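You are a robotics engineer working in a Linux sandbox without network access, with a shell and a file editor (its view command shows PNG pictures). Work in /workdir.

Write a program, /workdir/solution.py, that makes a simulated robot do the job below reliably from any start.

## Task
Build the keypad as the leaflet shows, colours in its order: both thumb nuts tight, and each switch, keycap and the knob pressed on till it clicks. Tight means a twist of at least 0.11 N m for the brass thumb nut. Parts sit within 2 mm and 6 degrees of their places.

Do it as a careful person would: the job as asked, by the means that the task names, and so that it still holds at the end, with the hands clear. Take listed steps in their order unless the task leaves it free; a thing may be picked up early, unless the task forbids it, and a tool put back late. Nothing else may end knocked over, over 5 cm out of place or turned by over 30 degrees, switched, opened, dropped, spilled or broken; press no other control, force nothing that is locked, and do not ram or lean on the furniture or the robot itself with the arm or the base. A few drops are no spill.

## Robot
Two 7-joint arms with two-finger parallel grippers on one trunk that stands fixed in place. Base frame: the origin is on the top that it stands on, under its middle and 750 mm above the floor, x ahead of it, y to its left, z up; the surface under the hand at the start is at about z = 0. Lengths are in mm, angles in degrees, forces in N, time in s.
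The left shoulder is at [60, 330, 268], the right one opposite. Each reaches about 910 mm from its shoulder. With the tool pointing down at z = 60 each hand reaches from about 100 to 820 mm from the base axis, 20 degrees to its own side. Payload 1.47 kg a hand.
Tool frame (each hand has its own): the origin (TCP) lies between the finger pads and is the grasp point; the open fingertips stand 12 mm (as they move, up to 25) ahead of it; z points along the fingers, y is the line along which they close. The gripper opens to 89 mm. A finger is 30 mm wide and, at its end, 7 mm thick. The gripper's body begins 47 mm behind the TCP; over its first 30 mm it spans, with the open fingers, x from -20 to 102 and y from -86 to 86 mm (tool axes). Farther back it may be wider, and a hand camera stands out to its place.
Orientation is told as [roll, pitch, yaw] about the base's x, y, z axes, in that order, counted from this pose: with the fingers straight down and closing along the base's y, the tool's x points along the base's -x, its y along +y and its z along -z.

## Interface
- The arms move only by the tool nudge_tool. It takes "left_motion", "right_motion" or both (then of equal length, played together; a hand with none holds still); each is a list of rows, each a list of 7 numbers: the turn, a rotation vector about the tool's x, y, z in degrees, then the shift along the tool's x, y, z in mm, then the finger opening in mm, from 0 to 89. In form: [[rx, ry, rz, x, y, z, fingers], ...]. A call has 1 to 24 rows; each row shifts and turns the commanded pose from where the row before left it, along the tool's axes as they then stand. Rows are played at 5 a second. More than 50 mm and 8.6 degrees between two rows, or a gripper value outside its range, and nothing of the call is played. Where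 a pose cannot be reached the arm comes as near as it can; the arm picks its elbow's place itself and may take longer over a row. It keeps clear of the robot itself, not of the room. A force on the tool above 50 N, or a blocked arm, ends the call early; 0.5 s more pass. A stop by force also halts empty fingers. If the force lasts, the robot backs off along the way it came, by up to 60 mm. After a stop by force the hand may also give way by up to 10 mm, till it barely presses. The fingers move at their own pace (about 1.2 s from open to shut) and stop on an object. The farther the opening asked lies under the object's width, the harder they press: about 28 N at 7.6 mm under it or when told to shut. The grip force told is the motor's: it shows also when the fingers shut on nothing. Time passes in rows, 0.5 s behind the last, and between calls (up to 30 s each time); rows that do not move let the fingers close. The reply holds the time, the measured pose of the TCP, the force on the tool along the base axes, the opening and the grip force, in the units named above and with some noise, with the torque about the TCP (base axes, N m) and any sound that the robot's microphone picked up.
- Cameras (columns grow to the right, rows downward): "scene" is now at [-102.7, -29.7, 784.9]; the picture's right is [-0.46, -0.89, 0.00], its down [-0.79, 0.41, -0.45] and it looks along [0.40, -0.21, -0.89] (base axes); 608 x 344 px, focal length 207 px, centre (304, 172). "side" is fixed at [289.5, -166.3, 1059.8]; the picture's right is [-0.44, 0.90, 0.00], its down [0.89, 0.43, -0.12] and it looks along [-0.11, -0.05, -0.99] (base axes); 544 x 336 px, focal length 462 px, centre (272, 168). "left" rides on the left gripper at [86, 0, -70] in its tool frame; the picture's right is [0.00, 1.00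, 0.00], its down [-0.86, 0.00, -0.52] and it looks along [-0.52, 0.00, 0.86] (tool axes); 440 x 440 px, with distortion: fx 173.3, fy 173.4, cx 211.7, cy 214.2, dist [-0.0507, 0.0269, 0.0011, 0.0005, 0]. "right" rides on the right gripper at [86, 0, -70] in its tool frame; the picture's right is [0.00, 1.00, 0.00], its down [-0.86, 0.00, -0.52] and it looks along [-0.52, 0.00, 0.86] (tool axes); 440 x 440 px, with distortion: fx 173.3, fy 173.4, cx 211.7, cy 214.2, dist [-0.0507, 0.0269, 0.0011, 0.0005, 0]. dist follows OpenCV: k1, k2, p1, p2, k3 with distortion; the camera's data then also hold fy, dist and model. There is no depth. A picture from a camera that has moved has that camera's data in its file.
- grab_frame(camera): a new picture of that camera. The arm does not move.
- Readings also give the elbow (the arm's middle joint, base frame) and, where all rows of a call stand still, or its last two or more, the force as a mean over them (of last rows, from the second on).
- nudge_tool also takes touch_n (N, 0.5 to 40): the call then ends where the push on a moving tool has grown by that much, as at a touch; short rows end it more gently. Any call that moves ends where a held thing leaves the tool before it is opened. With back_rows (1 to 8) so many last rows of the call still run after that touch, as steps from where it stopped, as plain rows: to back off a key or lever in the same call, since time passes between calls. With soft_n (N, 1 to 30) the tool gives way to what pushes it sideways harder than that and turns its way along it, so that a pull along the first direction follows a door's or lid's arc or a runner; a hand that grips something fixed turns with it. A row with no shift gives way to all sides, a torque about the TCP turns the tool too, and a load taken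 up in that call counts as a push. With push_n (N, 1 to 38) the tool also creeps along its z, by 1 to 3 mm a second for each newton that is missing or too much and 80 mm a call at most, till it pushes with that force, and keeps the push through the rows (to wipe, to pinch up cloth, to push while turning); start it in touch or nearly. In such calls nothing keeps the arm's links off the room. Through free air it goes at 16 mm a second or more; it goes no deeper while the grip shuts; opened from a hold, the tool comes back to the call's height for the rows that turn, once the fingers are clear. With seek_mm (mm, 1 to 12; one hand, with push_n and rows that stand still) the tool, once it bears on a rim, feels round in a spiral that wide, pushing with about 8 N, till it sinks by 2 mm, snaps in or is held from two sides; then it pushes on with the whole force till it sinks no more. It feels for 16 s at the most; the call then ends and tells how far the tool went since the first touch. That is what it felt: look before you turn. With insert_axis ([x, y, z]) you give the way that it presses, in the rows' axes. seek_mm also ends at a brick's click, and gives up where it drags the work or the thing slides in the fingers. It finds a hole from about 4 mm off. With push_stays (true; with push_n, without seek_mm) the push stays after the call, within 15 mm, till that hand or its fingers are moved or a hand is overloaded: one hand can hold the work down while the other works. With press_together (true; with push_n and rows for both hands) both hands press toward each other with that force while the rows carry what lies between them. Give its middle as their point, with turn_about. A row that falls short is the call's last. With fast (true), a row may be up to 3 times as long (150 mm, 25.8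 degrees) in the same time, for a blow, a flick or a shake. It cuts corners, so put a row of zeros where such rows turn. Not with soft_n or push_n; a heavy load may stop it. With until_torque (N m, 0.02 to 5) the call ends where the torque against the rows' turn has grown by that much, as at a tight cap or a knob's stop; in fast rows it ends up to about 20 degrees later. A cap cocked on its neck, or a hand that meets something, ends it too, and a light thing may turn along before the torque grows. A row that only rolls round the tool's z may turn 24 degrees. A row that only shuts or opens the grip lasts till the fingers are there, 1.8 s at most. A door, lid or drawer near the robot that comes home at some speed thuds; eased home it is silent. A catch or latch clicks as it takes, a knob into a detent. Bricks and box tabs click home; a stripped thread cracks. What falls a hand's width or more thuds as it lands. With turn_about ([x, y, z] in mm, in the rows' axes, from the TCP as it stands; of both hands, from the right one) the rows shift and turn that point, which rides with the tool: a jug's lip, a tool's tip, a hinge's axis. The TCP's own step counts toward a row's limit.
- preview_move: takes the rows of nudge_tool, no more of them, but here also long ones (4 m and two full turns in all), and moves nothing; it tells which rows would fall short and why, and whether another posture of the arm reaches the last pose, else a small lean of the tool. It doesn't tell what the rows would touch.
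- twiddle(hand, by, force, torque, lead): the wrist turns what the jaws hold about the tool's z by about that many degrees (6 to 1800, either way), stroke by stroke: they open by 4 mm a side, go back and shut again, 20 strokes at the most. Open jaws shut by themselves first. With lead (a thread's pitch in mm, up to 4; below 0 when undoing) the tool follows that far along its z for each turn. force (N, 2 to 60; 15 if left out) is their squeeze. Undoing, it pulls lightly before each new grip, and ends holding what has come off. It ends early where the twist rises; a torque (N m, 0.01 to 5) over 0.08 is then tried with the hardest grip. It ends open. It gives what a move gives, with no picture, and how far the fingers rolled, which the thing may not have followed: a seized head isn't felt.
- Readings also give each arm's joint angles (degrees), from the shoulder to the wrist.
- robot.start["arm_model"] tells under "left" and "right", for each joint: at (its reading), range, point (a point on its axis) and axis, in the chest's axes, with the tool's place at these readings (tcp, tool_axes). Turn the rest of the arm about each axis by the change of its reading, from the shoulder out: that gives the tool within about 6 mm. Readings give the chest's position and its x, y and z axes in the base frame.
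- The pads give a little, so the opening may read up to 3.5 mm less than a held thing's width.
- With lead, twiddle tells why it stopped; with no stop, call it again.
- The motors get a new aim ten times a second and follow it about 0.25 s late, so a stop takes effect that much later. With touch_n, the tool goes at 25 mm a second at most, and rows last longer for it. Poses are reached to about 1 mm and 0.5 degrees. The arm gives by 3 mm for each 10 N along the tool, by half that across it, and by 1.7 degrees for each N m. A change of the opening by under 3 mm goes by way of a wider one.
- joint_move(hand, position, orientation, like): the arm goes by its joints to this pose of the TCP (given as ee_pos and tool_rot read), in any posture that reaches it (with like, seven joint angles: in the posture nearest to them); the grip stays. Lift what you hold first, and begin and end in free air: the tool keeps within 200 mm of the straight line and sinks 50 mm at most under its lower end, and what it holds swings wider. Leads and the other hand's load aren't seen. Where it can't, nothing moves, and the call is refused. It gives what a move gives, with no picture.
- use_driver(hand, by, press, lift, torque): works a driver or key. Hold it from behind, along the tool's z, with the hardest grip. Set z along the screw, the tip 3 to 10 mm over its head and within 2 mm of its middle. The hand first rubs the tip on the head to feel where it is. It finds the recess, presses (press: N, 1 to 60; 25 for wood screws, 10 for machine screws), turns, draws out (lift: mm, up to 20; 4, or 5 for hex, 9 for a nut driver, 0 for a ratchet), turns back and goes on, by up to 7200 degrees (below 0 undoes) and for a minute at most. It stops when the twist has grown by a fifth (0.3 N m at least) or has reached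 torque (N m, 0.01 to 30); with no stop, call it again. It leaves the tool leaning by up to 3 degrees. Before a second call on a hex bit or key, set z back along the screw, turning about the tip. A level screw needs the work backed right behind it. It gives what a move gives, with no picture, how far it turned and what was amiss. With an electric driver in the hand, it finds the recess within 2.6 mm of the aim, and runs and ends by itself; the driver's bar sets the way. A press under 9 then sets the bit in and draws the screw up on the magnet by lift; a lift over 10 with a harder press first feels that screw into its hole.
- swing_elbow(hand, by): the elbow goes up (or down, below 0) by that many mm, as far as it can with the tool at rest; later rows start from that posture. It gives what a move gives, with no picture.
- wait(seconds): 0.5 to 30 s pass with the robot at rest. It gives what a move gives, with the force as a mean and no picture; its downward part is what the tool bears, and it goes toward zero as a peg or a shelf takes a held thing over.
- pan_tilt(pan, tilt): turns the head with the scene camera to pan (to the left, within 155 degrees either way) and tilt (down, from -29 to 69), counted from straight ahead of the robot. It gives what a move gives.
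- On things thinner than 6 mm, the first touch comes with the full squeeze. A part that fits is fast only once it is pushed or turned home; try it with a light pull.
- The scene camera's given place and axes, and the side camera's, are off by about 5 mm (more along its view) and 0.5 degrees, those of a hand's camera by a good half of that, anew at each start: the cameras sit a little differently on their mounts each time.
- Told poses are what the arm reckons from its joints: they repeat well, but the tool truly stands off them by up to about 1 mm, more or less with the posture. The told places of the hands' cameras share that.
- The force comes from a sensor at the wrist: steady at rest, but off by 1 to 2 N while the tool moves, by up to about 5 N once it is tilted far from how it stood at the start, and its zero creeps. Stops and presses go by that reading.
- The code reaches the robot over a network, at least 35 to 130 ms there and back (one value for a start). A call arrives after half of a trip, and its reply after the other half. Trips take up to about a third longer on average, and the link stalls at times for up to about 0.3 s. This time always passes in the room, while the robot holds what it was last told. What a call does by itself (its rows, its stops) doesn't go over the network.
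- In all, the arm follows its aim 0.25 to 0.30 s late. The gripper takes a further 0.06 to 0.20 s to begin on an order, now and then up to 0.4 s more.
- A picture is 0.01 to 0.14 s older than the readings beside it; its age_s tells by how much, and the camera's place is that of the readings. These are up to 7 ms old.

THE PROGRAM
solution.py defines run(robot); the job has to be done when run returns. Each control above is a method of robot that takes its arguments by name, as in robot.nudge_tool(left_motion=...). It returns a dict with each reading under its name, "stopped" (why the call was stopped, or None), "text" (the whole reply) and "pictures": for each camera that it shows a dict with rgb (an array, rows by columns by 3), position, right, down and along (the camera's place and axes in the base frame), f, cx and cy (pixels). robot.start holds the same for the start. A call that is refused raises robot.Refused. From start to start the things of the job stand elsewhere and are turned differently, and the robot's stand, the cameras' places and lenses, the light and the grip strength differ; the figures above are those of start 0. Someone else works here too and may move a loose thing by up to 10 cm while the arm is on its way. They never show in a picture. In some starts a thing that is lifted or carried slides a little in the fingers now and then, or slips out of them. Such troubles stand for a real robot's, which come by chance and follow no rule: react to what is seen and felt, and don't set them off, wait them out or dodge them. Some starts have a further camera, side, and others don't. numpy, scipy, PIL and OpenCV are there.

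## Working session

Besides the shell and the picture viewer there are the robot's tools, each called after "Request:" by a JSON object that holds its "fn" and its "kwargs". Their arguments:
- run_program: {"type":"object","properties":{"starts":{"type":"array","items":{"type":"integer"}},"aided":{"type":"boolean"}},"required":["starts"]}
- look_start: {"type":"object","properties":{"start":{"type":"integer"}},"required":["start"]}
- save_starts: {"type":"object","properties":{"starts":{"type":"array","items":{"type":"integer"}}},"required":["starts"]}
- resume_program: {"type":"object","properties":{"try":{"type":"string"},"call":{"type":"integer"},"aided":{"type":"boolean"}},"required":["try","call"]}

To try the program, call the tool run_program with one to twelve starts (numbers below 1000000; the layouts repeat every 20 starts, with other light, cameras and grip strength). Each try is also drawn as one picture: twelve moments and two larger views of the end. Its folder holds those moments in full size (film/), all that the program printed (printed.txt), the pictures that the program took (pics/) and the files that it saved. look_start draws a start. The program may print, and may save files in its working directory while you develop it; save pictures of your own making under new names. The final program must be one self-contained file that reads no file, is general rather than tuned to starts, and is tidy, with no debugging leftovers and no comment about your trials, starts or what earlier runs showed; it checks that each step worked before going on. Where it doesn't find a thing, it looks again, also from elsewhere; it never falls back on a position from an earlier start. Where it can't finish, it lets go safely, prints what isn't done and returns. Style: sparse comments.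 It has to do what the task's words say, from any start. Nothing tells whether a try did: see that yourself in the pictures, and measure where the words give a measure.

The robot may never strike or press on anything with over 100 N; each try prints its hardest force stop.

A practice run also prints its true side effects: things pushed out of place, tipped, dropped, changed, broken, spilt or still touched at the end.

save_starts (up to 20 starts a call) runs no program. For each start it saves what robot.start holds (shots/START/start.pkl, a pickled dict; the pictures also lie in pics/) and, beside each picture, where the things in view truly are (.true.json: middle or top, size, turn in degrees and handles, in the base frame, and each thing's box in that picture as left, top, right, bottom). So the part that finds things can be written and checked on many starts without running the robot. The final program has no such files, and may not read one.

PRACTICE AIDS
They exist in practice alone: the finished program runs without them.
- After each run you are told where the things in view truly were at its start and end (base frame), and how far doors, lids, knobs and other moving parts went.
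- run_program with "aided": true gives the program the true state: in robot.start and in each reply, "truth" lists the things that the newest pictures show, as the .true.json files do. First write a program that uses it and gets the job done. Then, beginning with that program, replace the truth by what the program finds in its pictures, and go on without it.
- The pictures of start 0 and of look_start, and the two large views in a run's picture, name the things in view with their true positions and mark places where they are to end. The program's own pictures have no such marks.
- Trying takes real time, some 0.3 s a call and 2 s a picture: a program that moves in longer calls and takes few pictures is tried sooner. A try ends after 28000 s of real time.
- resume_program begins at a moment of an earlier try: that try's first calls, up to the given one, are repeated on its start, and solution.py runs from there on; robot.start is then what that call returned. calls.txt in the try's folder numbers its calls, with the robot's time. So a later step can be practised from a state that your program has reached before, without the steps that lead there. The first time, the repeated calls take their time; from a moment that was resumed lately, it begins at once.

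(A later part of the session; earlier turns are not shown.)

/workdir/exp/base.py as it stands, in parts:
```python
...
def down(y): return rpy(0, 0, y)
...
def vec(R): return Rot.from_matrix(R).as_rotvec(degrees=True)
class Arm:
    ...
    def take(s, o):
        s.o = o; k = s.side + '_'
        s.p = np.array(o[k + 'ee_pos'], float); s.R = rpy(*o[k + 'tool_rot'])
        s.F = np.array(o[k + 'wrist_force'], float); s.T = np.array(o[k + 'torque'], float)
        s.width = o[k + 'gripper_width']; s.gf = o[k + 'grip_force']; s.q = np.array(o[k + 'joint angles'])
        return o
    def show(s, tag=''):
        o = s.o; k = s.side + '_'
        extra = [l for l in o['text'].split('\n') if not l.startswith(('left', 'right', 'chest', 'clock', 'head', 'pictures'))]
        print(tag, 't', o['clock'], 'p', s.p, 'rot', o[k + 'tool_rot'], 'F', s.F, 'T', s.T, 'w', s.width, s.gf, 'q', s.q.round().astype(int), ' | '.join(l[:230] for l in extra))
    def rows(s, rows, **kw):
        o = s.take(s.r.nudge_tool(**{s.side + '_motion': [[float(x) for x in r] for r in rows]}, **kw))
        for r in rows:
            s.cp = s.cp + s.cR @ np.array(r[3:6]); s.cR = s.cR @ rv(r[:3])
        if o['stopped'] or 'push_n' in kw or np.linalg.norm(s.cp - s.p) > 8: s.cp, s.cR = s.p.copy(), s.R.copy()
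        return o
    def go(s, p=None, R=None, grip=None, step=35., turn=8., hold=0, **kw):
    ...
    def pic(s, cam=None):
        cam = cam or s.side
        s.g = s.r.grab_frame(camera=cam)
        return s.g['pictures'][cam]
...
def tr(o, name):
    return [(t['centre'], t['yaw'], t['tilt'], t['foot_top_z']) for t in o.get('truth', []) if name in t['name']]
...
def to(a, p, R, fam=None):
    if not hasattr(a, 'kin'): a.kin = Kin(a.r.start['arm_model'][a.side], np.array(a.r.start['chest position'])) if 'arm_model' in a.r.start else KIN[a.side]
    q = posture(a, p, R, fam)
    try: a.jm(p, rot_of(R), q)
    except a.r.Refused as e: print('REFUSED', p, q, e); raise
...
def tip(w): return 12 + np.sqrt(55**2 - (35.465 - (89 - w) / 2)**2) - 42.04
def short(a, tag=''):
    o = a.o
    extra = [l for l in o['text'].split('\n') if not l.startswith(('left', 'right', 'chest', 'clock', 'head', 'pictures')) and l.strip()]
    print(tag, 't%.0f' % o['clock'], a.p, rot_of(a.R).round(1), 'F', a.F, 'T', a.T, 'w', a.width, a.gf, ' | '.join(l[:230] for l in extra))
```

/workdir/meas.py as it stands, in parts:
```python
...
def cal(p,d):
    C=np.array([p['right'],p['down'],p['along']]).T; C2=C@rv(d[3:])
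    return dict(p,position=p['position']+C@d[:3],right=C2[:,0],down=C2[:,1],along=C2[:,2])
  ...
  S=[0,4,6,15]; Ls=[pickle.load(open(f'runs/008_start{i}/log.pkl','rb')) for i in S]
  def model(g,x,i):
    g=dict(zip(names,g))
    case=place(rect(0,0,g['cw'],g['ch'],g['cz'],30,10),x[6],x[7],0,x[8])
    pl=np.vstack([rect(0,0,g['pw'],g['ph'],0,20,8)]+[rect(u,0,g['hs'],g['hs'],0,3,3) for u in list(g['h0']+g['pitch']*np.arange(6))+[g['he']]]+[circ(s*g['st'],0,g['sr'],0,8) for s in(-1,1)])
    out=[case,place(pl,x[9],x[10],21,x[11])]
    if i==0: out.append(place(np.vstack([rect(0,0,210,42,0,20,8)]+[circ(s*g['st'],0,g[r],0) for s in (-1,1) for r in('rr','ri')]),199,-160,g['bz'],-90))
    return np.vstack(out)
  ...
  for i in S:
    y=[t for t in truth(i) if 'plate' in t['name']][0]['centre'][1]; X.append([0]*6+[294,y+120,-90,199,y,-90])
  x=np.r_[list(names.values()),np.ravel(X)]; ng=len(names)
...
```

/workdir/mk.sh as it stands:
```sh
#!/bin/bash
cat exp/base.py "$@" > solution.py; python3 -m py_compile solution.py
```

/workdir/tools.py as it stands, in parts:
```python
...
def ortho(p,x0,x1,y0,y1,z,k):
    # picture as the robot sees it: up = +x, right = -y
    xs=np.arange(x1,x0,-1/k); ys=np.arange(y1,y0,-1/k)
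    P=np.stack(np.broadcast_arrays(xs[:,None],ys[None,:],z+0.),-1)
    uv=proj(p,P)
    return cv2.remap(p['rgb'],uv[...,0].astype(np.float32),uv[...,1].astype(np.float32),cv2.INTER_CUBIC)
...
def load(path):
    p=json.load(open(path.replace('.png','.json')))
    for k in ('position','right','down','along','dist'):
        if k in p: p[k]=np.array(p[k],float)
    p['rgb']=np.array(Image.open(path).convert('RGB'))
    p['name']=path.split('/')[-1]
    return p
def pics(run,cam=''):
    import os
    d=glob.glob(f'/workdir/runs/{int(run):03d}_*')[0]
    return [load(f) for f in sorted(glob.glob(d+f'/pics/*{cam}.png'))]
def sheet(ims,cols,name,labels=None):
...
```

View /workdir/tmp/a.png

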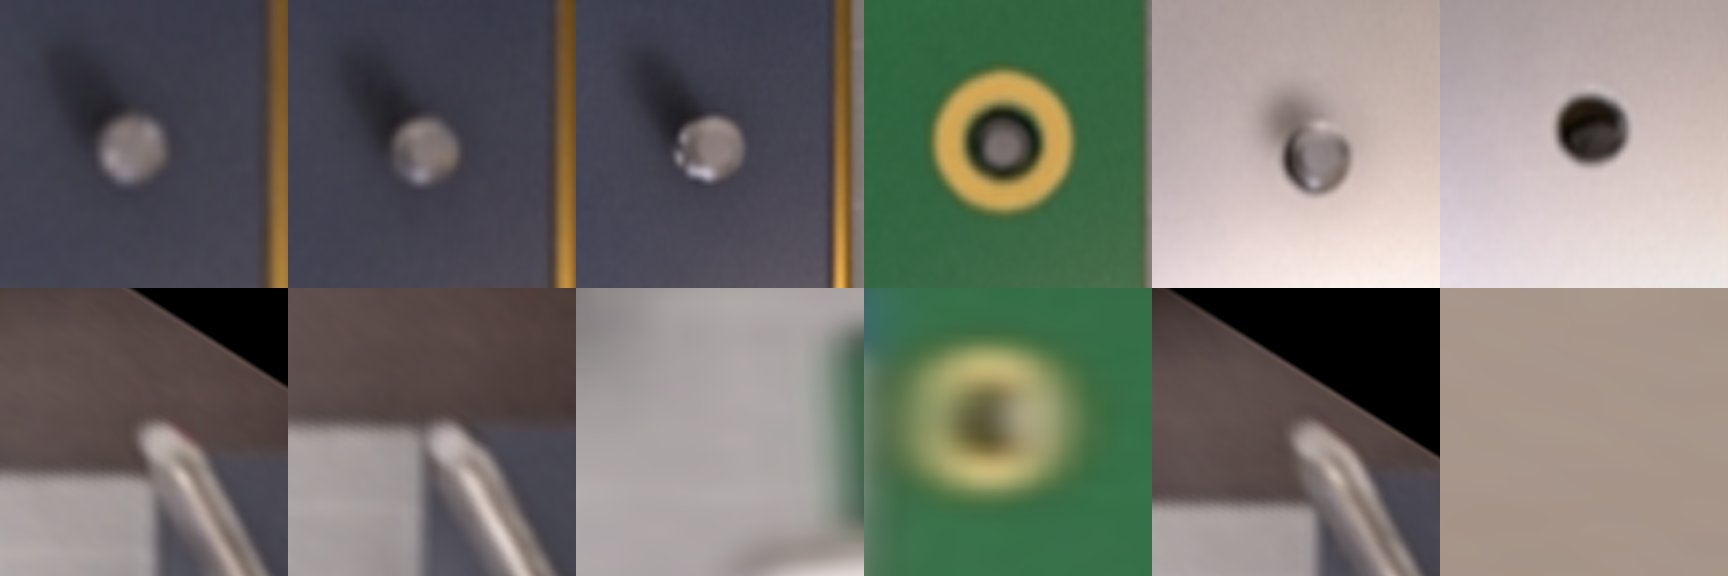

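```bash
cd /workdir; cat > tmp/v.py <<'E'
import sys; sys.path.insert(0,'/workdir')
from meas import *
C=pickle.load(open('tmp/cal8.pkl','rb'))
ims=[]
for j,s in enumerate((0,4)):
  L=pickle.load(open(f'runs/008_start{s}/log.pkl','rb'))
  yc=-285
  for l in L[5:]:
    print(l['p'],l['q'],l['pic']['age_s'] if 'age_s' in l['pic'] else l['pic'].keys(), l['R'].T@(l['pic']['position']-l['p']))
    im=ortho(cal(l['pic'],C[j][:6]),254,334,yc-130,yc+130,23,3.4).copy()
    for x in (272,316): cv2.line(im,(0,int((334-x)*3.4)),(900,int((334-x)*3.4)),(255,0,0),1)
    for y in (-107,107): cv2.line(im,(int((130+y)*3.4),0),(int((130+y)*3.4),900),(255,0,0),1)
    ims.append(im)
sheet([ims[i] for i in (0,3,1,4,2,5)],2,'a')
E
python3 tmp/v.py
```

```text
[ 289.8 -289.7  110.1] [  8.8 -40.7   1.3 171.9   1.2  48.8  99.1] 0.075 [ 87.4   2.4 -70.9]
[ 289.9 -289.6  110. ] [  9.7 -40.6   0.3 171.9   0.2  48.8   9.9] 0.085 [ 84.08   1.12 -70.84]
[ 289.7 -289.6  109.7] [ 10.9 -40.8  -1.2 172.   -1.   48.6 -79.2] 0.074 [ 85.5   -1.93 -70.8 ]
[ 290.5 -289.8  110.1] [  8.8 -40.5   1.4 171.8   1.2  48.7  98.9] 0.021 [ 87.6   -1.55 -70.4 ]
[ 290.5 -289.6  109.8] [  9.8 -40.5   0.3 171.9   0.2  48.5   9.9] 0.028 [ 87.82   1.5  -70.65]
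[ 290.3 -289.7  110.2] [ 11.2 -40.7  -1.6 171.9  -1.3  48.6 -79.1] 0.037 [ 84.93   1.28 -70.75]
```

View /workdir/tmp/a.png

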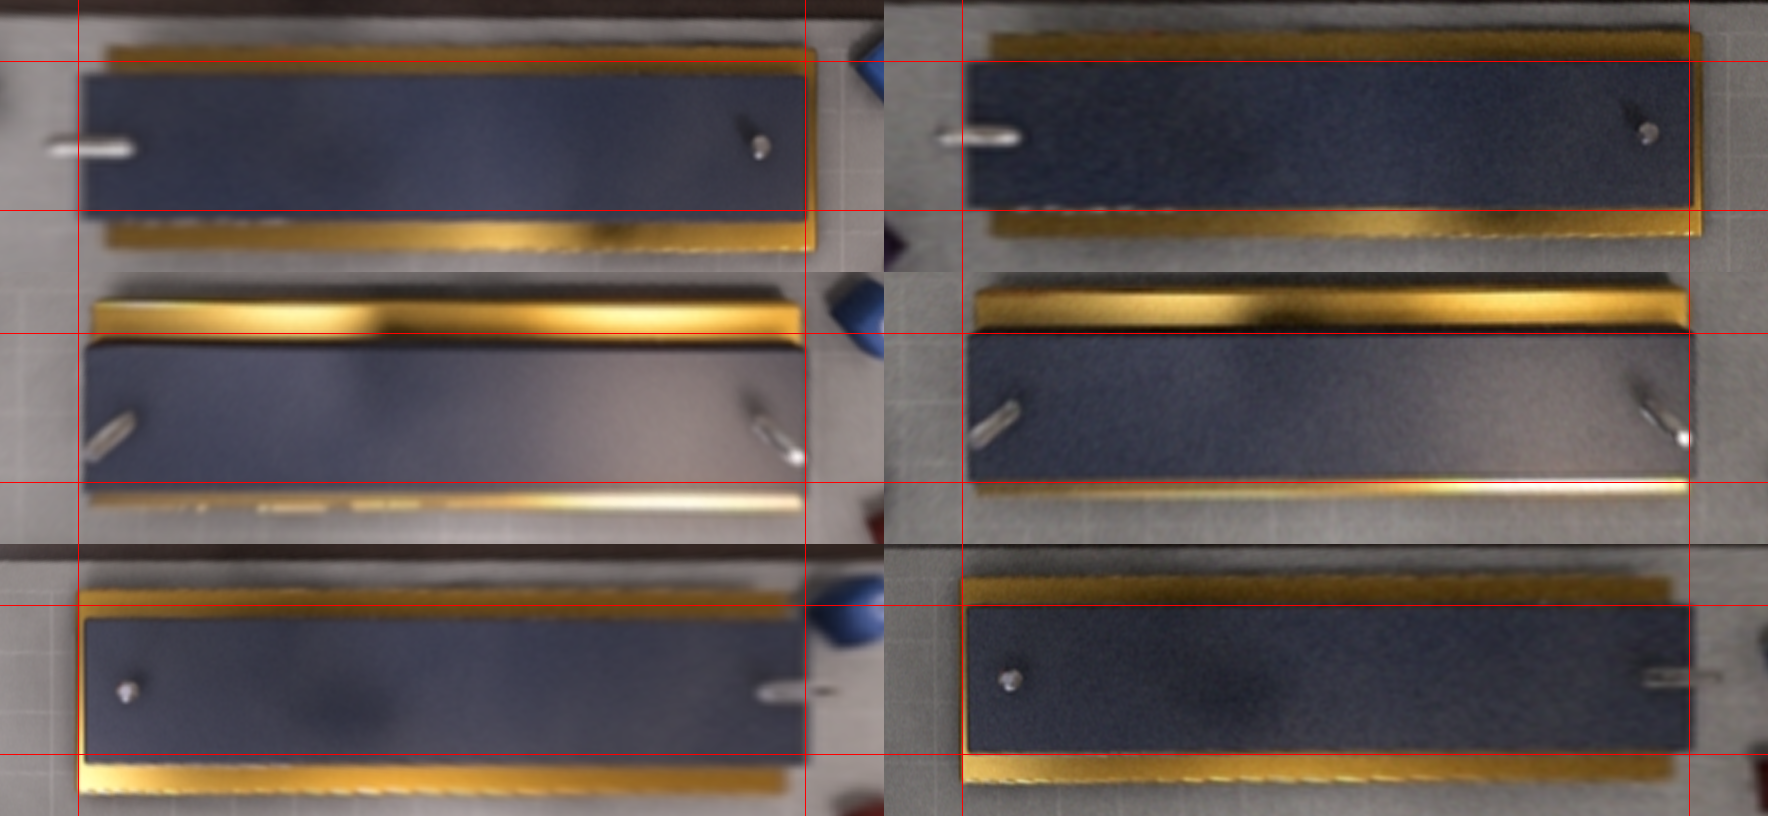

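```bash
cd /workdir; cat > tmp/v.py <<'E'
import sys; sys.path.insert(0,'/workdir')
from meas import *
from scipy.spatial.transform import Rotation as Rot
for s in (0,4,6,15):
  L=pickle.load(open(f'runs/008_start{s}/log.pkl','rb'))
  M=np.array([[0,1,0],[-.857,0,-.515],[-.515,0,.857]]).T
  for l in (L[0],L[4],L[5],L[6],L[7]):
    p=l['pic']; C=np.array([p['right'],p['down'],p['along']]).T
    print(s, p['position']-l['p']-l['R']@[86,0,-70], Rot.from_matrix(C@(l['R']@M).T).as_rotvec(degrees=True), Rot.from_matrix((l['R']@M).T@C).as_rotvec(degrees=True))
E
python3 tmp/v.py
python3 - <<'E'
import re
s=open('/workdir/meas.py').read()
s=s.replace("  def model(g,x,i):","""  M=np.array([[0,1,0],[-.857,0,-.515],[-.515,0,.857]]).T; M/=np.linalg.norm(M,axis=0)
  for L in Ls:
    for l in L:
      C=l['R']@M; l['pic'].update(position=l['p']+l['R']@[86,0,-70],right=C[:,0],down=C[:,1],along=C[:,2])
  def model(g,x,i):""").replace("294,y+120","294,y+125").replace("cz=24","cz=23").replace("bz=18.","bz=17.6")
open('/workdir/meas.py','w').write(s)
E
python3 meas.py
```

```text
0 [-2.54 -1.32  1.15] [ 0.19 -0.23  0.  ] [-0.19 -0.2  -0.12]
0 [-2.32 -1.52  0.65] [ 0.22 -0.04 -0.03] [-0.22 -0.05  0.01]
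0 [-2.4 -1.4  0.9] [ 0.19  0.09 -0.05] [-0.19  0.05  0.09]
0 [-1.92 -1.12  0.85] [ 0.05  0.15 -0.09] [-0.15 -0.09  0.06]
0 [-1.93 -0.5   0.8 ] [-0.11  0.07 -0.04] [-0.11 -0.08  0.  ]
4 [ 1.01 -2.1   0.8 ] [ 0.12 -0.07 -0.13] [-0.12 -0.13  0.08]
4 [ 1.16 -2.    0.3 ] [ 0.18 -0.1  -0.12] [-0.18 -0.14  0.05]
4 [ 1.55 -1.6   0.4 ] [ 0.17 -0.07 -0.06] [-0.17 -0.09  0.02]
4 [ 1.82 -1.5   0.65] [-0.05  0.09 -0.02] [-0.09  0.03  0.04]
4 [ 1.27 -1.08  0.75] [-0.14 -0.07 -0.08] [-0.14  0.02  0.1 ]
6 [-1.52 -2.58  0.85] [ 0.07 -0.01  0.06] [-0.07  0.02 -0.05]
6 [-1.9 -3.1  1.1] [0.1  0.01 0.1 ] [-0.1   0.06 -0.09]
6 [-1.48 -2.58  1.05] [0.07 0.12 0.09] [-0.07  0.15 -0.02]
6 [-1.4  -2.55  0.9 ] [-0.02  0.25  0.05] [-0.25  0.05 -0.03]
6 [-1.75 -2.3   1.1 ] [-0.18  0.09  0.  ] [-0.18 -0.08 -0.05]
15 [-1.02 -2.9   1.  ] [ 0.13 -0.05  0.01] [-0.13 -0.04 -0.04]
15 [-1.02 -3.07  0.85] [ 0.23 -0.03 -0.07] [-0.23 -0.06  0.04]
15 [-1.12 -3.12  0.95] [ 0.16 -0.03 -0.1 ] [-0.16 -0.08  0.07]
15 [-0.68 -2.65  0.65] [-0.03  0.15 -0.13] [-0.15 -0.04  0.12]
15 [-1.08 -2.48  1.05] [-0.08  0.   -0.06] [-0.08 -0.03  0.05]
6 3100 0.801
5 3199 0.395
4 3180 0.222
3 3216 0.182
2 3185 0.168
1.5 3155 0.167
1.5 3163 0.168
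{'cw': 213.81, 'ch': 43.56, 'cz': 23.21, 'pw': 210.09, 'ph': 42.54, 'hs': 14.05, 'h0': -65.78, 'pitch': 19.02, 'he': 58.88, 'st': 92.94, 'sr': 2.42, 'rr': 2.61, 'ri': 2.61, 'bz': 17.82}
[[   1.93   -0.89    1.63   -0.17    0.57    0.06  293.19 -285.1   -90.06  198.7  -409.99  -89.97]
 [  -0.72    1.87    2.03   -0.29    0.7     0.13  293.09 -284.92  -90.06  198.86 -409.88  -89.85]
 [  -0.43    0.27   -5.09   -0.14    0.14   -0.24  293.16 -385.28  -90.1   198.54 -510.18  -90.05]
 [  -1.11    1.34    2.56   -0.48    0.11    0.17  292.98 -185.08  -90.06  198.59 -310.08  -89.94]]
[ 86.  -0. -70.] [ 85.92   1.93 -68.14] [-0.52  0.01  0.86] [ 0.    1.   -0.01]
[ 86.   0. -70.] [ 83.35  -0.72 -69.22] [-0.52  0.01  0.85] [ 0.    1.   -0.01]
[ 86.   0. -70.] [ 88.39  -0.43 -74.5 ] [-0.52  0.    0.86] [0. 1. 0.]
[ 86.   0. -70.] [ 83.53  -1.11 -68.49] [-0.52  0.    0.85] [-0.  1. -0.]
```

```bash
cd /workdir
cat > exp/e7.py <<'E'
def run(robot):
    a = Arm(robot, 'right'); b = Arm(robot, 'left')
    to(b, [440, 420, 400], down(-40), 0)
    rng = np.random.default_rng(0)
    def err(p): return np.r_[a.p - p, vec(a.R @ down(90).T)]
    for fam in (0, 1):
        res = {}
        for k in range(5):
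            p = np.array([293., -230 - 30 * k, 70.])
            to(a, p + [0, 0, 25], down(90), fam); res.setdefault('jm', []).append(err(p + [0, 0, 25]))
            a.go(p, down(90), step=8); res.setdefault('go', []).append(err(p))
            a.take(robot.wait(seconds=1)); res.setdefault('wait', []).append(err(p))
            pts = [np.zeros(3)] + [r * np.array([np.cos(t), np.sin(t), 0]) for r, t in zip(np.linspace(2.5, 0, 13), np.arange(13) * np.pi / 2)]
            a.rows([[0, 0, 0, *(q - r), a.grip] for r, q in zip(pts, pts[1:])]); res.setdefault('dith', []).append(err(p))
            a.go(a.cp - err(p)[:3] * [1, 1, 0]); res.setdefault('corr', []).append(err(p))
            a.go(a.cp - [0, 0, 10], step=2); res.setdefault('sink', []).append(err(p - [0, 0, 10]))
            print(a.q)
        for k, v in res.items(): print(fam, k, ' '.join(str(x.round(1)) for x in v))
E
./mk.sh exp/e7.py; cat runs/010_start0/pics/019_right.json
```

```text
{"position": [291.1, -372.4, 131.5], "right": [-1.0, 0.0022, -0.0003], "down": [0.0018, 0.8553, 0.5182], "along": [0.0014, 0.5182, -0.8553], "f": 173.3, "cx": 211.7, "cy": 214.2, "fy": 173.4, "dist": [-0.0507, 0.0269, 0.0011, 0.0005, 0], "model": "radial", "age_s": 0.071}
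```

Request:
{"fn": "run_program", "kwargs": {"starts": [0], "aided": true}}

```text
start 0: the program ran to its end; ended at 114 s after 61 calls; force stops 0; side effects: none; picture: runs/011_start0/film.png
truly, at the start (base frame, mm): circuit board middle [199.0, -160.0, 26.0], turned -90.0 degrees; switch plate middle [199.0, -410.0, 19.0], turned -90.0 degrees; brass thumb nut middle [175.0, 0.0, 12.0], turned -63.0 degrees; brass thumb nut middle [201.0, -565.0, 12.0], turned -90.0 degrees; green key switch middle [309.0, -490.0, 14.0], turned -86.0 degrees; green keycap middle [276.0, -83.0, 12.0], turned 24.0 degrees; red key switch middle [242.0, -92.0, 14.0], turned 170.0 degrees; red keycap middle [248.0, -432.0, 12.0], turned 23.0 degrees; yellow key switch middle [259.0, -490.0, 14.0], turned -81.0 degrees; yellow keycap middle [262.0, 36.0, 12.0], turned 127.0 degrees; blue key switch middle [310.0, -120.0, 14.0], turned 56.0 degrees; blue keycap middle [319.0, -421.0, 12.0], turned 42.0 degrees; white key switch middle [306.0, 12.0, 14.0], turned -25.0 degrees; white keycap middle [309.0, -540.0, 12.0], turned -96.0 degrees; purple key switch middle [259.0, -540.0, 14.0], turned -100.0 degrees; purple keycap middle [217.0, -28.0, 12.0], turned -18.0 degrees
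truly, at the end (base frame, mm): circuit board middle [199.0, -160.0, 26.0], turned -90.0 degrees; switch plate middle [199.0, -410.0, 19.0], turned -90.0 degrees; brass thumb nut middle [175.0, 0.0, 12.0], turned -63.0 degrees; brass thumb nut middle [201.0, -565.0, 12.0], turned -90.0 degrees; green key switch middle [309.0, -490.0, 14.0], turned -86.0 degrees; green keycap middle [276.0, -83.0, 12.0], turned 24.0 degrees; red key switch middle [242.0, -92.0, 14.0], turned 170.0 degrees; red keycap middle [248.0, -432.0, 12.0], turned 23.0 degrees; yellow key switch middle [259.0, -490.0, 14.0], turned -81.0 degrees; yellow keycap middle [262.0, 36.0, 12.0], turned 127.0 degrees; blue key switch middle [310.0, -120.0, 14.0], turned 56.0 degrees; blue keycap middle [319.0, -421.0, 12.0], turned 42.0 degrees; white key switch middle [306.0, 12.0, 14.0], turned -25.0 degrees; white keycap middle [309.0, -540.0, 12.0], turned -96.0 degrees; purple key switch middle [259.0, -540.0, 14.0], turned -100.0 degrees; purple keycap middle [217.0, -28.0, 12.0], turned -18.0 degrees
[ 21.5 -23.5   2.3 171.7   1.5  31.7 112.3]
[ 17.2 -26.1  -0.5 173.7  -0.5  32.4 107.3]
[  8.4 -28.1   1.8 174.9   1.4  33.2  98.8]
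[  3.4 -29.3  -1.3 175.7  -1.3  33.6  93.4]
[ -5.3 -29.    0.5 175.6   0.3  33.4  84.9]
0 jm [-0.5  0.4 -0.2  0.   0.  -0.1] [ 0.   0.3  0.2  0.1 -0.2 -0.1] [-0.1 -0.2  0.1 -0.  -0.1  0. ] [ 0.1  0.4 -0.2 -0.  -0.1  0. ] [ 0.   0.   0.2 -0.  -0.2  0. ]
0 go [ 0.  -0.1  0.  -0.1  0.   0. ] [ 0.4 -0.3  0.  -0.1  0.   0. ] [-0.1  0.1  0.3 -0.1  0.   0. ] [ 0.2 -0.1 -0.2 -0.1  0.   0. ] [-0.2  0.   0.4 -0.1  0.   0. ]
0 wait [ 0.1 -0.1  0.3 -0.1  0.   0. ] [ 0.4 -0.3  0.1 -0.1 -0.1  0. ] [-0.2  0.1  0.2 -0.1  0.   0. ] [ 0.3 -0.1  0.  -0.1  0.   0. ] [-0.1  0.1  0.6 -0.1  0.   0. ]
0 dith [-0.2  0.1  0.1 -0.1  0.   0. ] [ 0.5 -0.2 -0.3 -0.1  0.   0. ] [ 0.1  0.6 -0.1 -0.1  0.   0. ] [ 0.7  0.6 -0.1 -0.1 -0.1  0. ] [ 0.2  0.6 -0.1 -0.1  0.   0. ]
0 corr [-0.1  0.1  0.1 -0.1 -0.1  0. ] [-0.6  0.4 -0.4 -0.1  0.   0. ] [-0.4 -0.4 -0.1 -0.1 -0.1  0. ] [-1.2 -0.1 -0.4 -0.1  0.   0. ] [-0.3 -0.5  0.  -0.1  0.   0. ]
0 sink [-0.1  0.   0.3 -0.1  0.   0. ] [-0.3  0.5 -0.2 -0.1  0.   0. ] [ 0.3 -0.4  0.2 -0.1  0.   0. ] [-0.8 -0.1 -0.1 -0.1  0.   0. ] [-0.6 -0.4 -0.3 -0.1  0.   0. ]
[-42.4  15.   74.7 143.7 154.3 -35.2 -36.5]
[123.5 -16.4 -96.2 146.5 150.6 -35.  -38.2]
[112.5 -16.8 -92.  148.  150.  -35.1 -44.2]
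[104.4 -15.8 -91.4 148.3 151.4 -34.7 -52.9]
[ 96.8 -16.2 -91.3 148.2 150.9 -34.9 -60.1]
1 jm [-0.3  0.1  0.4 -0.1  0.1 -0.2] [ 0.5 -0.1 -0.3 -0.  -0.3 -0.2] [ 0.3 -0.1  0.1  0.1 -0.1 -0.1] [-0.4  0.   0.  -0.1 -0.1  0. ] [-0.2  0.3 -0.4  0.  -0.1  0.1]
1 go [-0.3  0.2  0.  -0.1  0.1 -0.2] [-0.6  0.  -0.2  0.1 -0.2 -0.2] [-0.2  0.6  0.4  0.1 -0.1 -0.1] [-0.2 -0.1  0.1  0.   0.   0. ] [ 0.   0.  -0.1  0.1 -0.1  0.1]
1 wait [-0.1  0.2  0.1 -0.1  0.1 -0.2] [-0.5  0.  -0.1 -0.  -0.3 -0.1] [-0.2  0.5  0.5  0.1 -0.1 -0.2] [-0.2 -0.1  0.3 -0.1  0.   0. ] [ 0.  -0.2  0.   0.  -0.1  0.1]
1 dith [-0.1  0.4  0.  -0.1  0.1 -0.2] [-0.1 -0.3  0.1 -0.  -0.3 -0.1] [ 0.2  0.3  0.3  0.1 -0.1 -0.1] [-0.1  0.   0.3  0.   0.   0. ] [-0.4  0.2 -0.3  0.  -0.1  0.1]
1 corr [-0.1  0.5  0.  -0.1  0.1 -0.2] [-0.1 -0.3  0.1 -0.  -0.3 -0.1] [ 0.2  0.2  0.3  0.1 -0.1 -0.1] [-0.1  0.   0.3 -0.1  0.   0. ] [ 0.4 -0.4  0.6  0.  -0.1  0.1]
1 sink [-0.3 -0.4  0.4 -0.1  0.1 -0.2] [ 0.3  0.1 -0.6 -0.  -0.3 -0.2] [-0.2 -0.4 -0.1  0.1 -0.1 -0.1] [-0.2  0.1 -0.1  0.   0.   0. ] [ 0.4 -0.5  0.3  0.1 -0.1  0.1]
```

```bash
cd /workdir; cat >> exp/base.py <<'E'
def still(a, n, **kw): return a.rows([[0] * 6 + [a.grip]] * n, **kw)
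def look(a, name):
    a.pic(); t = tr(a.g, name); print('     ', name, t); return t
E
cat > exp/e8.py <<'E'
def run(robot):
    a = Arm(robot, 'right'); b = Arm(robot, 'left')
    to(b, [440, 420, 400], down(-40), 0)
    C = np.array([293.3, -285.])
    for name, xy, fam, zt in (('board', (199, -160), 0, 13), ('plate', (199, -410), 1, 16.5)):
        to(a, [*xy, 90], down(90), fam)
        a.go(grip=58)
        a.go([*xy, zt + tip(42)], step=15)
        a.go(grip=0, hold=3); short(a, 'shut'); off = a.p[:2] - xy; off[0] = 0
        a.go([*xy, 90], step=15); a.pic()
        to(a, [*(C + off), 90], down(90), fam); a.pic()
        a.go([*(C + off), 68], step=8); short(a, 'low'); a.pic()
        still(a, 15, push_n=4); short(a, 'push'); look(a, name)
        a.go(grip=54, hold=3); short(a, 'open')
        a.go([*C, 90], step=15); look(a, name)
    for xy, fam, y in (((175, 0), 0, 93), ((201, -565), 0, -93)):
        to(a, [*xy, 80], down(90), fam); a.go(grip=30); a.pic()
        a.go([*xy, 10 + 25], step=15); a.pic()
        a.go(grip=0, hold=3); short(a, 'shut'); off = a.p[:2] - xy; off[0] = 0; a.pic()
        a.go([*xy, 90], step=15)
        P = C + off + [0, y]
        to(a, [*P, 90], down(90), 0); a.pic()
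        a.go([*P, 73], step=8); short(a, 'low'); a.pic()
        still(a, 10, push_n=4); short(a, 'push'); look(a, 'nut')
        for i in range(3):
            a.take(robot.twiddle(hand='right', by=1800, force=15, torque=.15, lead=1.0)); a.cp, a.cR = a.p, a.R; a.grip = a.width
            print(a.o['text'][-500:]); a.show('tw'); look(a, 'nut')
            if a.o['stopped']: break
        a.go([*P, 90], step=15); a.pic()
        break
E
./mk.sh exp/e8.py
```

```text
(no output)
```

Request:
{"fn": "run_program", "kwargs": {"starts": [0], "aided": true}}

```text
start 0: the program ran to its end; ended at 224 s after 53 calls; force stops 0; side effects: none; picture: runs/012_start0/film.png
truly, at the start (base frame, mm): circuit board middle [199.0, -160.0, 26.0], turned -90.0 degrees; switch plate middle [199.0, -410.0, 19.0], turned -90.0 degrees; brass thumb nut middle [175.0, 0.0, 12.0], turned -63.0 degrees; brass thumb nut middle [201.0, -565.0, 12.0], turned -90.0 degrees; green key switch middle [309.0, -490.0, 14.0], turned -86.0 degrees; green keycap middle [276.0, -83.0, 12.0], turned 24.0 degrees; red key switch middle [242.0, -92.0, 14.0], turned 170.0 degrees; red keycap middle [248.0, -432.0, 12.0], turned 23.0 degrees; yellow key switch middle [259.0, -490.0, 14.0], turned -81.0 degrees; yellow keycap middle [262.0, 36.0, 12.0], turned 127.0 degrees; blue key switch middle [310.0, -120.0, 14.0], turned 56.0 degrees; blue keycap middle [319.0, -421.0, 12.0], turned 42.0 degrees; white key switch middle [306.0, 12.0, 14.0], turned -25.0 degrees; white keycap middle [309.0, -540.0, 12.0], turned -96.0 degrees; purple key switch middle [259.0, -540.0, 14.0], turned -100.0 degrees; purple keycap middle [217.0, -28.0, 12.0], turned -18.0 degrees
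truly, at the end (base frame, mm): circuit board middle [294.0, -285.0, 34.0], turned -90.0 degrees; switch plate middle [293.0, -285.0, 28.0], turned -90.0 degrees; brass thumb nut middle [294.0, -193.0, 36.0], turned -86.0 degrees; brass thumb nut middle [201.0, -565.0, 12.0], turned -90.0 degrees; green key switch middle [309.0, -490.0, 14.0], turned -86.0 degrees; green keycap middle [276.0, -83.0, 12.0], turned 24.0 degrees; red key switch middle [242.0, -92.0, 14.0], turned 170.0 degrees; red keycap middle [248.0, -432.0, 12.0], turned 23.0 degrees; yellow key switch middle [259.0, -490.0, 14.0], turned -81.0 degrees; yellow keycap middle [262.0, 36.0, 12.0], turned 127.0 degrees; blue key switch middle [310.0, -120.0, 14.0], turned 56.0 degrees; blue keycap middle [319.0, -421.0, 12.0], turned 42.0 degrees; white key switch middle [306.0, 12.0, 14.0], turned -25.0 degrees; white keycap middle [309.0, -540.0, 12.0], turned -96.0 degrees; purple key switch middle [259.0, -540.0, 14.0], turned -100.0 degrees; purple keycap middle [217.0, -28.0, 12.0], turned -18.0 degrees
.0], -63.0, 0, [36.0, 47.0]), ([201.0, -565.0, 12.0], -90.0, 0, [6.0, 17.0])]
24.0, 564.0]
right_ee_pos: [293.1, -192.7, 61.3]
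right_tool_rot: [0.4, 0.2, 19.9]
right_wrist_force: [0.0, -0.2, 1.0]
right_mean force: [-0.08, -0.12, 0.8]
right_torque: [0.03, -0.01, 0.0]
right_gripper_width: 24.8
right_grip_force: 0.1
right_joint angles: [-6.3, -24.4, 43.5, 167.0, 30.4, 35.2, 169.0]
right_elbow: [-22.0, -285.2, 551.0]
chest position: [0.0, -0.2, 267.9]
chest axes: [[1.0, 0.0, 0.0], [0.0, 1.0, 0.0], [0.0, 0.0, 1.0]]
head pan, tilt: [-27.5, 63.1]
fingers rolled: 970.0
strokes: 6
tw t 126.5 p [ 293.1 -192.7   61.3] rot [0.4, 0.2, 19.9] F [ 0.  -0.2  1. ] T [ 0.03 -0.01  0.  ] w 24.8 0.1 q [ -6 -24  44 167  30  35 169] fingers rolled: 970.0 | strokes: 6
      nut [([294.0, -192.0, 39.0], 47.0, 0, [33.0, 44.0]), ([201.0, -565.0, 12.0], -90.0, 0, [6.0, 17.0])]
.0, 564.0]
right_ee_pos: [293.8, -192.5, 60.0]
right_tool_rot: [0.2, -0.7, 19.4]
right_wrist_force: [-0.4, 0.0, 0.5]
right_mean force: [-0.29, 0.02, 0.53]
right_torque: [-0.01, -0.08, 0.0]
right_gripper_width: 24.8
right_grip_force: 0.0
right_joint angles: [-8.8, -25.7, 47.2, 167.4, 33.9, 34.8, 167.5]
right_elbow: [-28.0, -277.7, 548.0]
chest position: [0.0, -0.2, 267.9]
chest axes: [[1.0, 0.0, 0.0], [0.0, 1.0, 0.0], [0.0, 0.0, 1.0]]
head pan, tilt: [-27.5, 63.1]
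fingers rolled: 900.0
strokes: 6
tw t 187.5 p [ 293.8 -192.5   60. ] rot [0.2, -0.7, 19.4] F [-0.4  0.   0.5] T [-0.01 -0.08  0.  ] w 24.8 0.0 q [ -9 -26  47 167  34  35 168] fingers rolled: 900.0 | strokes: 6
      nut [([294.0, -192.0, 37.0], -135.0, 0, [31.0, 42.0]), ([201.0, -565.0, 12.0], -90.0, 0, [6.0, 17.0])]
: [-0.7, -0.2, 106.2]
right_wrist_force: [-0.3, 0.0, 0.4]
right_mean force: [-0.24, 0.03, 0.45]
right_torque: [-0.01, -0.06, 0.01]
right_gripper_width: 24.8
right_grip_force: 0.0
right_joint angles: [5.2, -21.4, 30.6, 168.5, 20.9, 31.1, 89.8]
right_elbow: [-6.8, -308.9, 557.0]
chest position: [0.0, -0.2, 267.9]
chest axes: [[1.0, 0.0, 0.0], [0.0, 1.0, 0.0], [0.0, 0.0, 1.0]]
head pan, tilt: [-27.5, 63.1]
fingers rolled: 308.0
strokes: 4
stopped: the twist at the wrist rose to the torque asked for
tw t 222.6 p [ 293.5 -192.6   58.6] rot [-0.7, -0.2, 106.2] F [-0.3  0.   0.4] T [-0.01 -0.06  0.01] w 24.8 0.0 q [  5 -21  31 168  21  31  90] fingers rolled: 308.0 | strokes: 4 | stopped: the twist at the wrist rose to the torque asked for
      nut [([294.0, -193.0, 36.0], -86.0, 0, [31.0, 42.0]), ([201.0, -565.0, 12.0], -90.0, 0, [6.0, 17.0])]
```

```bash
cd /workdir; head -22 runs/012_start0/printed.txt | cut -c1-200; cat runs/012_start0/calls.txt | cut -c1-110 | tail -18; python3 -c "
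from tools import *
P=pics(12,'right')[1:]; sheet([p['rgb'][:330,60:360] for p in P[2:]],6,'a',[p['name'] for p in P[2:]])"
```

```text
shut t15 [ 198.8 -160.3   37. ] [ 0.   0.2 90. ] F [0.2 0.  0.5] T [-0.01  0.01 -0.01] w 42.1 27.3 
low t20 [ 293.2 -285.3   68.3] [ 0.   0.2 90. ] F [ 0.3  0.  -0.1] T [0.01 0.05 0.  ] w 42.1 27.6 
push t23 [ 293.6 -285.2   47.8] [ 0.3  0.1 90. ] F [-2.  -1.1  6.2] T [0.06 0.21 0.03] w 42.1 27.3 
      board [([294.0, -285.0, 37.0], -90.0, 0, [27.0, 48.0])]
open t26 [ 293.5 -285.2   47.9] [ 0.4  0.  90. ] F [-0.1  0.3  0.2] T [-0.05 -0.01  0.01] w 54.0 0.0 
      board [([293.0, -285.0, 34.0], -90.0, 0, [24.0, 45.0])]
shut t37 [ 198.9 -410.3   40. ] [-0.1 -0.1 89.9] F [-0.1 -0.2  0.1] T [-0.06 -0.04  0.01] w 42.1 27.4 
low t42 [ 293.4 -285.3   68.7] [ 0.   0.  90.2] F [-0.1  0.1 -0.7] T [-0.02 -0.01  0.01] w 42.1 27.8 
push t46 [ 292.9 -285.3   51.3] [ 0.   0.  90.2] F [-0.2  0.  -0.8] T [ 0.01 -0.04  0.  ] w 42.1 27.7 
      plate [([293.0, -285.0, 30.0], -90.0, 0, [27.0, 33.0])]
open t48 [ 292.9 -285.3   51.3] [ 0.   0.  90.2] F [-0.2  0.1  0.3] T [-0.02 -0.03  0.01] w 54.4 0.2 
      plate [([293.0, -285.0, 28.0], -90.0, 0, [26.0, 31.0])]
shut t59 [174.9   0.   34.7] [ 0.   0.  89.9] F [-0.4 -0.1  0.5] T [ 0.02 -0.06  0.01] w 15.8 27.6 
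low t63 [ 293.6 -191.9   73.3] [ 0.   0.  89.8] F [-0.1  0.2  0.2] T [-0.03 -0.03  0.01] w 15.8 28.1 
push t66 [ 293.2 -192.1   64.2] [ 0.   0.  89.9] F [-1.4 -0.6  3.9] T [0.03 0.   0.01] w 15.8 28.4 
      nut [([293.0, -192.0, 41.0], -63.0, 0, [36.0, 47.0]), ([201.0, -565.0, 12.0], -90.0, 0, [6.0, 17.0])]
24.0, 564.0]
right_ee_pos: [293.1, -192.7, 61.3]
right_tool_rot: [0.4, 0.2, 19.9]
right_wrist_force: [0.0, -0.2, 1.0]
right_mean force: [-0.08, -0.12, 0.8]
right_torque: [0.03, -0.01, 0.0]
36 56.9 s grab_frame
37 59.0 s nudge_tool
38 59.0 s grab_frame
39 60.5 s nudge_tool
40 62.1 s joint_move
41 62.2 s grab_frame
42 63.4 s nudge_tool
43 63.5 s grab_frame
44 66.1 s nudge_tool
45 66.2 s grab_frame
46 126.5 s twiddle
47 126.5 s grab_frame
48 187.5 s twiddle
49 187.6 s grab_frame
50 222.6 s twiddle
51 222.6 s grab_frame
52 223.9 s nudge_tool
53 223.9 s grab_frame
```

View /workdir/tmp/a.png

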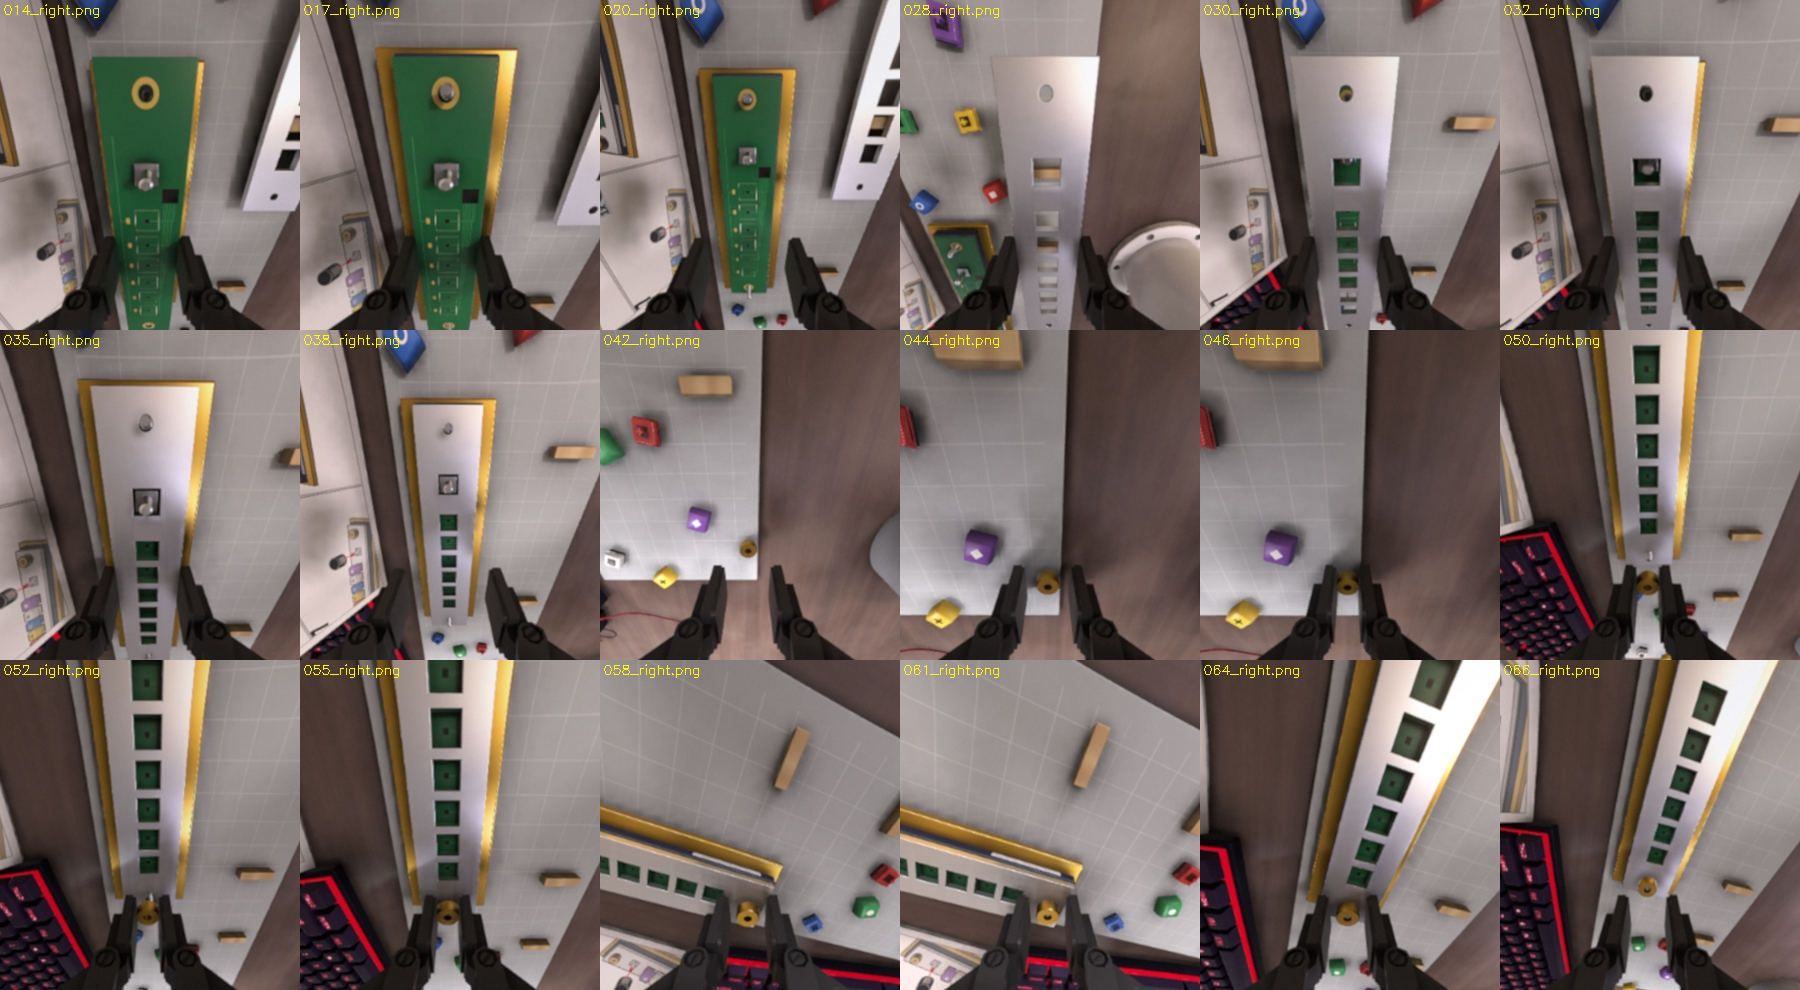

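```bash
cd /workdir
cat > exp/e9.py <<'E'
def run(robot):
    a = Arm(robot, 'right')
    C = np.array([293.5, -285.2])
    def pick(xy, yaw, zt, fam, back=0):
        R = down(yaw); P = np.r_[xy, 0] + back * R[:, 0]
        to(a, P + [0, 0, 70], R, fam); a.go(grip=30); a.pic()
        a.go(P + [0, 0, zt + 25], step=15)
        a.go(grip=0, hold=3); off = R.T @ (np.r_[xy, 0] - a.p); off[1:] = 0; a.pic()
        a.go(P + [0, 0, 90], step=15); print('w', a.width, off)
        return off
    off = pick((201, -565), 90, 10, 0)
    P = np.r_[C + [0, -93], 0] - down(90) @ off
    to(a, P + [0, 0, 90], down(90), 0); a.pic()
    a.go(P + [0, 0, 72], step=8)
    still(a, 12, push_n=4); short(a, 'push'); look(a, 'nut')
    P = np.r_[C + [0, -93], a.p[2] + 1]
    def roll(by, g, dz=0, **kw):
        n = int(np.ceil(abs(by) / 24))
        return a.rows([[0, 0, by / n, 0, 0, 0, g] for i in range(n)], **kw)
    for i in range(9):
        roll(168 - a.q[6], 0, until_torque=.08); a.show('turn')
        if a.o['stopped']: break
        a.go(grip=26); short(a, 'open')
        a.go(a.cp - [0, 0, .4 if i == 0 else .9])
        roll(-168 - a.q[6], 26); a.show('back'); look(a, 'nut')
        a.go(grip=0, hold=1); short(a, 'shut')
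    a.take(robot.twiddle(hand='right', by=360, force=15, torque=.16, lead=1.0)); a.cp, a.cR = a.p, a.R; a.grip = a.width
    a.show('tw'); look(a, 'nut')
    a.go(a.cp + [0, 0, 30], step=15); look(a, 'plate')
    for k, (name, xy, yaw) in enumerate((('green key s', (309, -490), 94), ('red key s', (242, -92), 80))):
        off = pick(xy, yaw, 13.5, 0, 5)
        P = np.r_[C + [0, 65.8 - 19.02 * k], 0] - down(90) @ off
        to(a, P + [0, 0, 90], down(90), 0); a.pic()
        a.go(P + [0, 0, 66], step=8); look(a, name)
        still(a, 12, push_n=3); short(a, 'push'); look(a, name)
        for f in (6, 12, 18, 25):
            still(a, 6, push_n=f); short(a, 'push%d' % f)
        look(a, name)
        a.go(grip=24, hold=1); a.go(P + [0, 0, 80], step=15); look(a, name)
E
./mk.sh exp/e9.py
```

```text
(no output)
```

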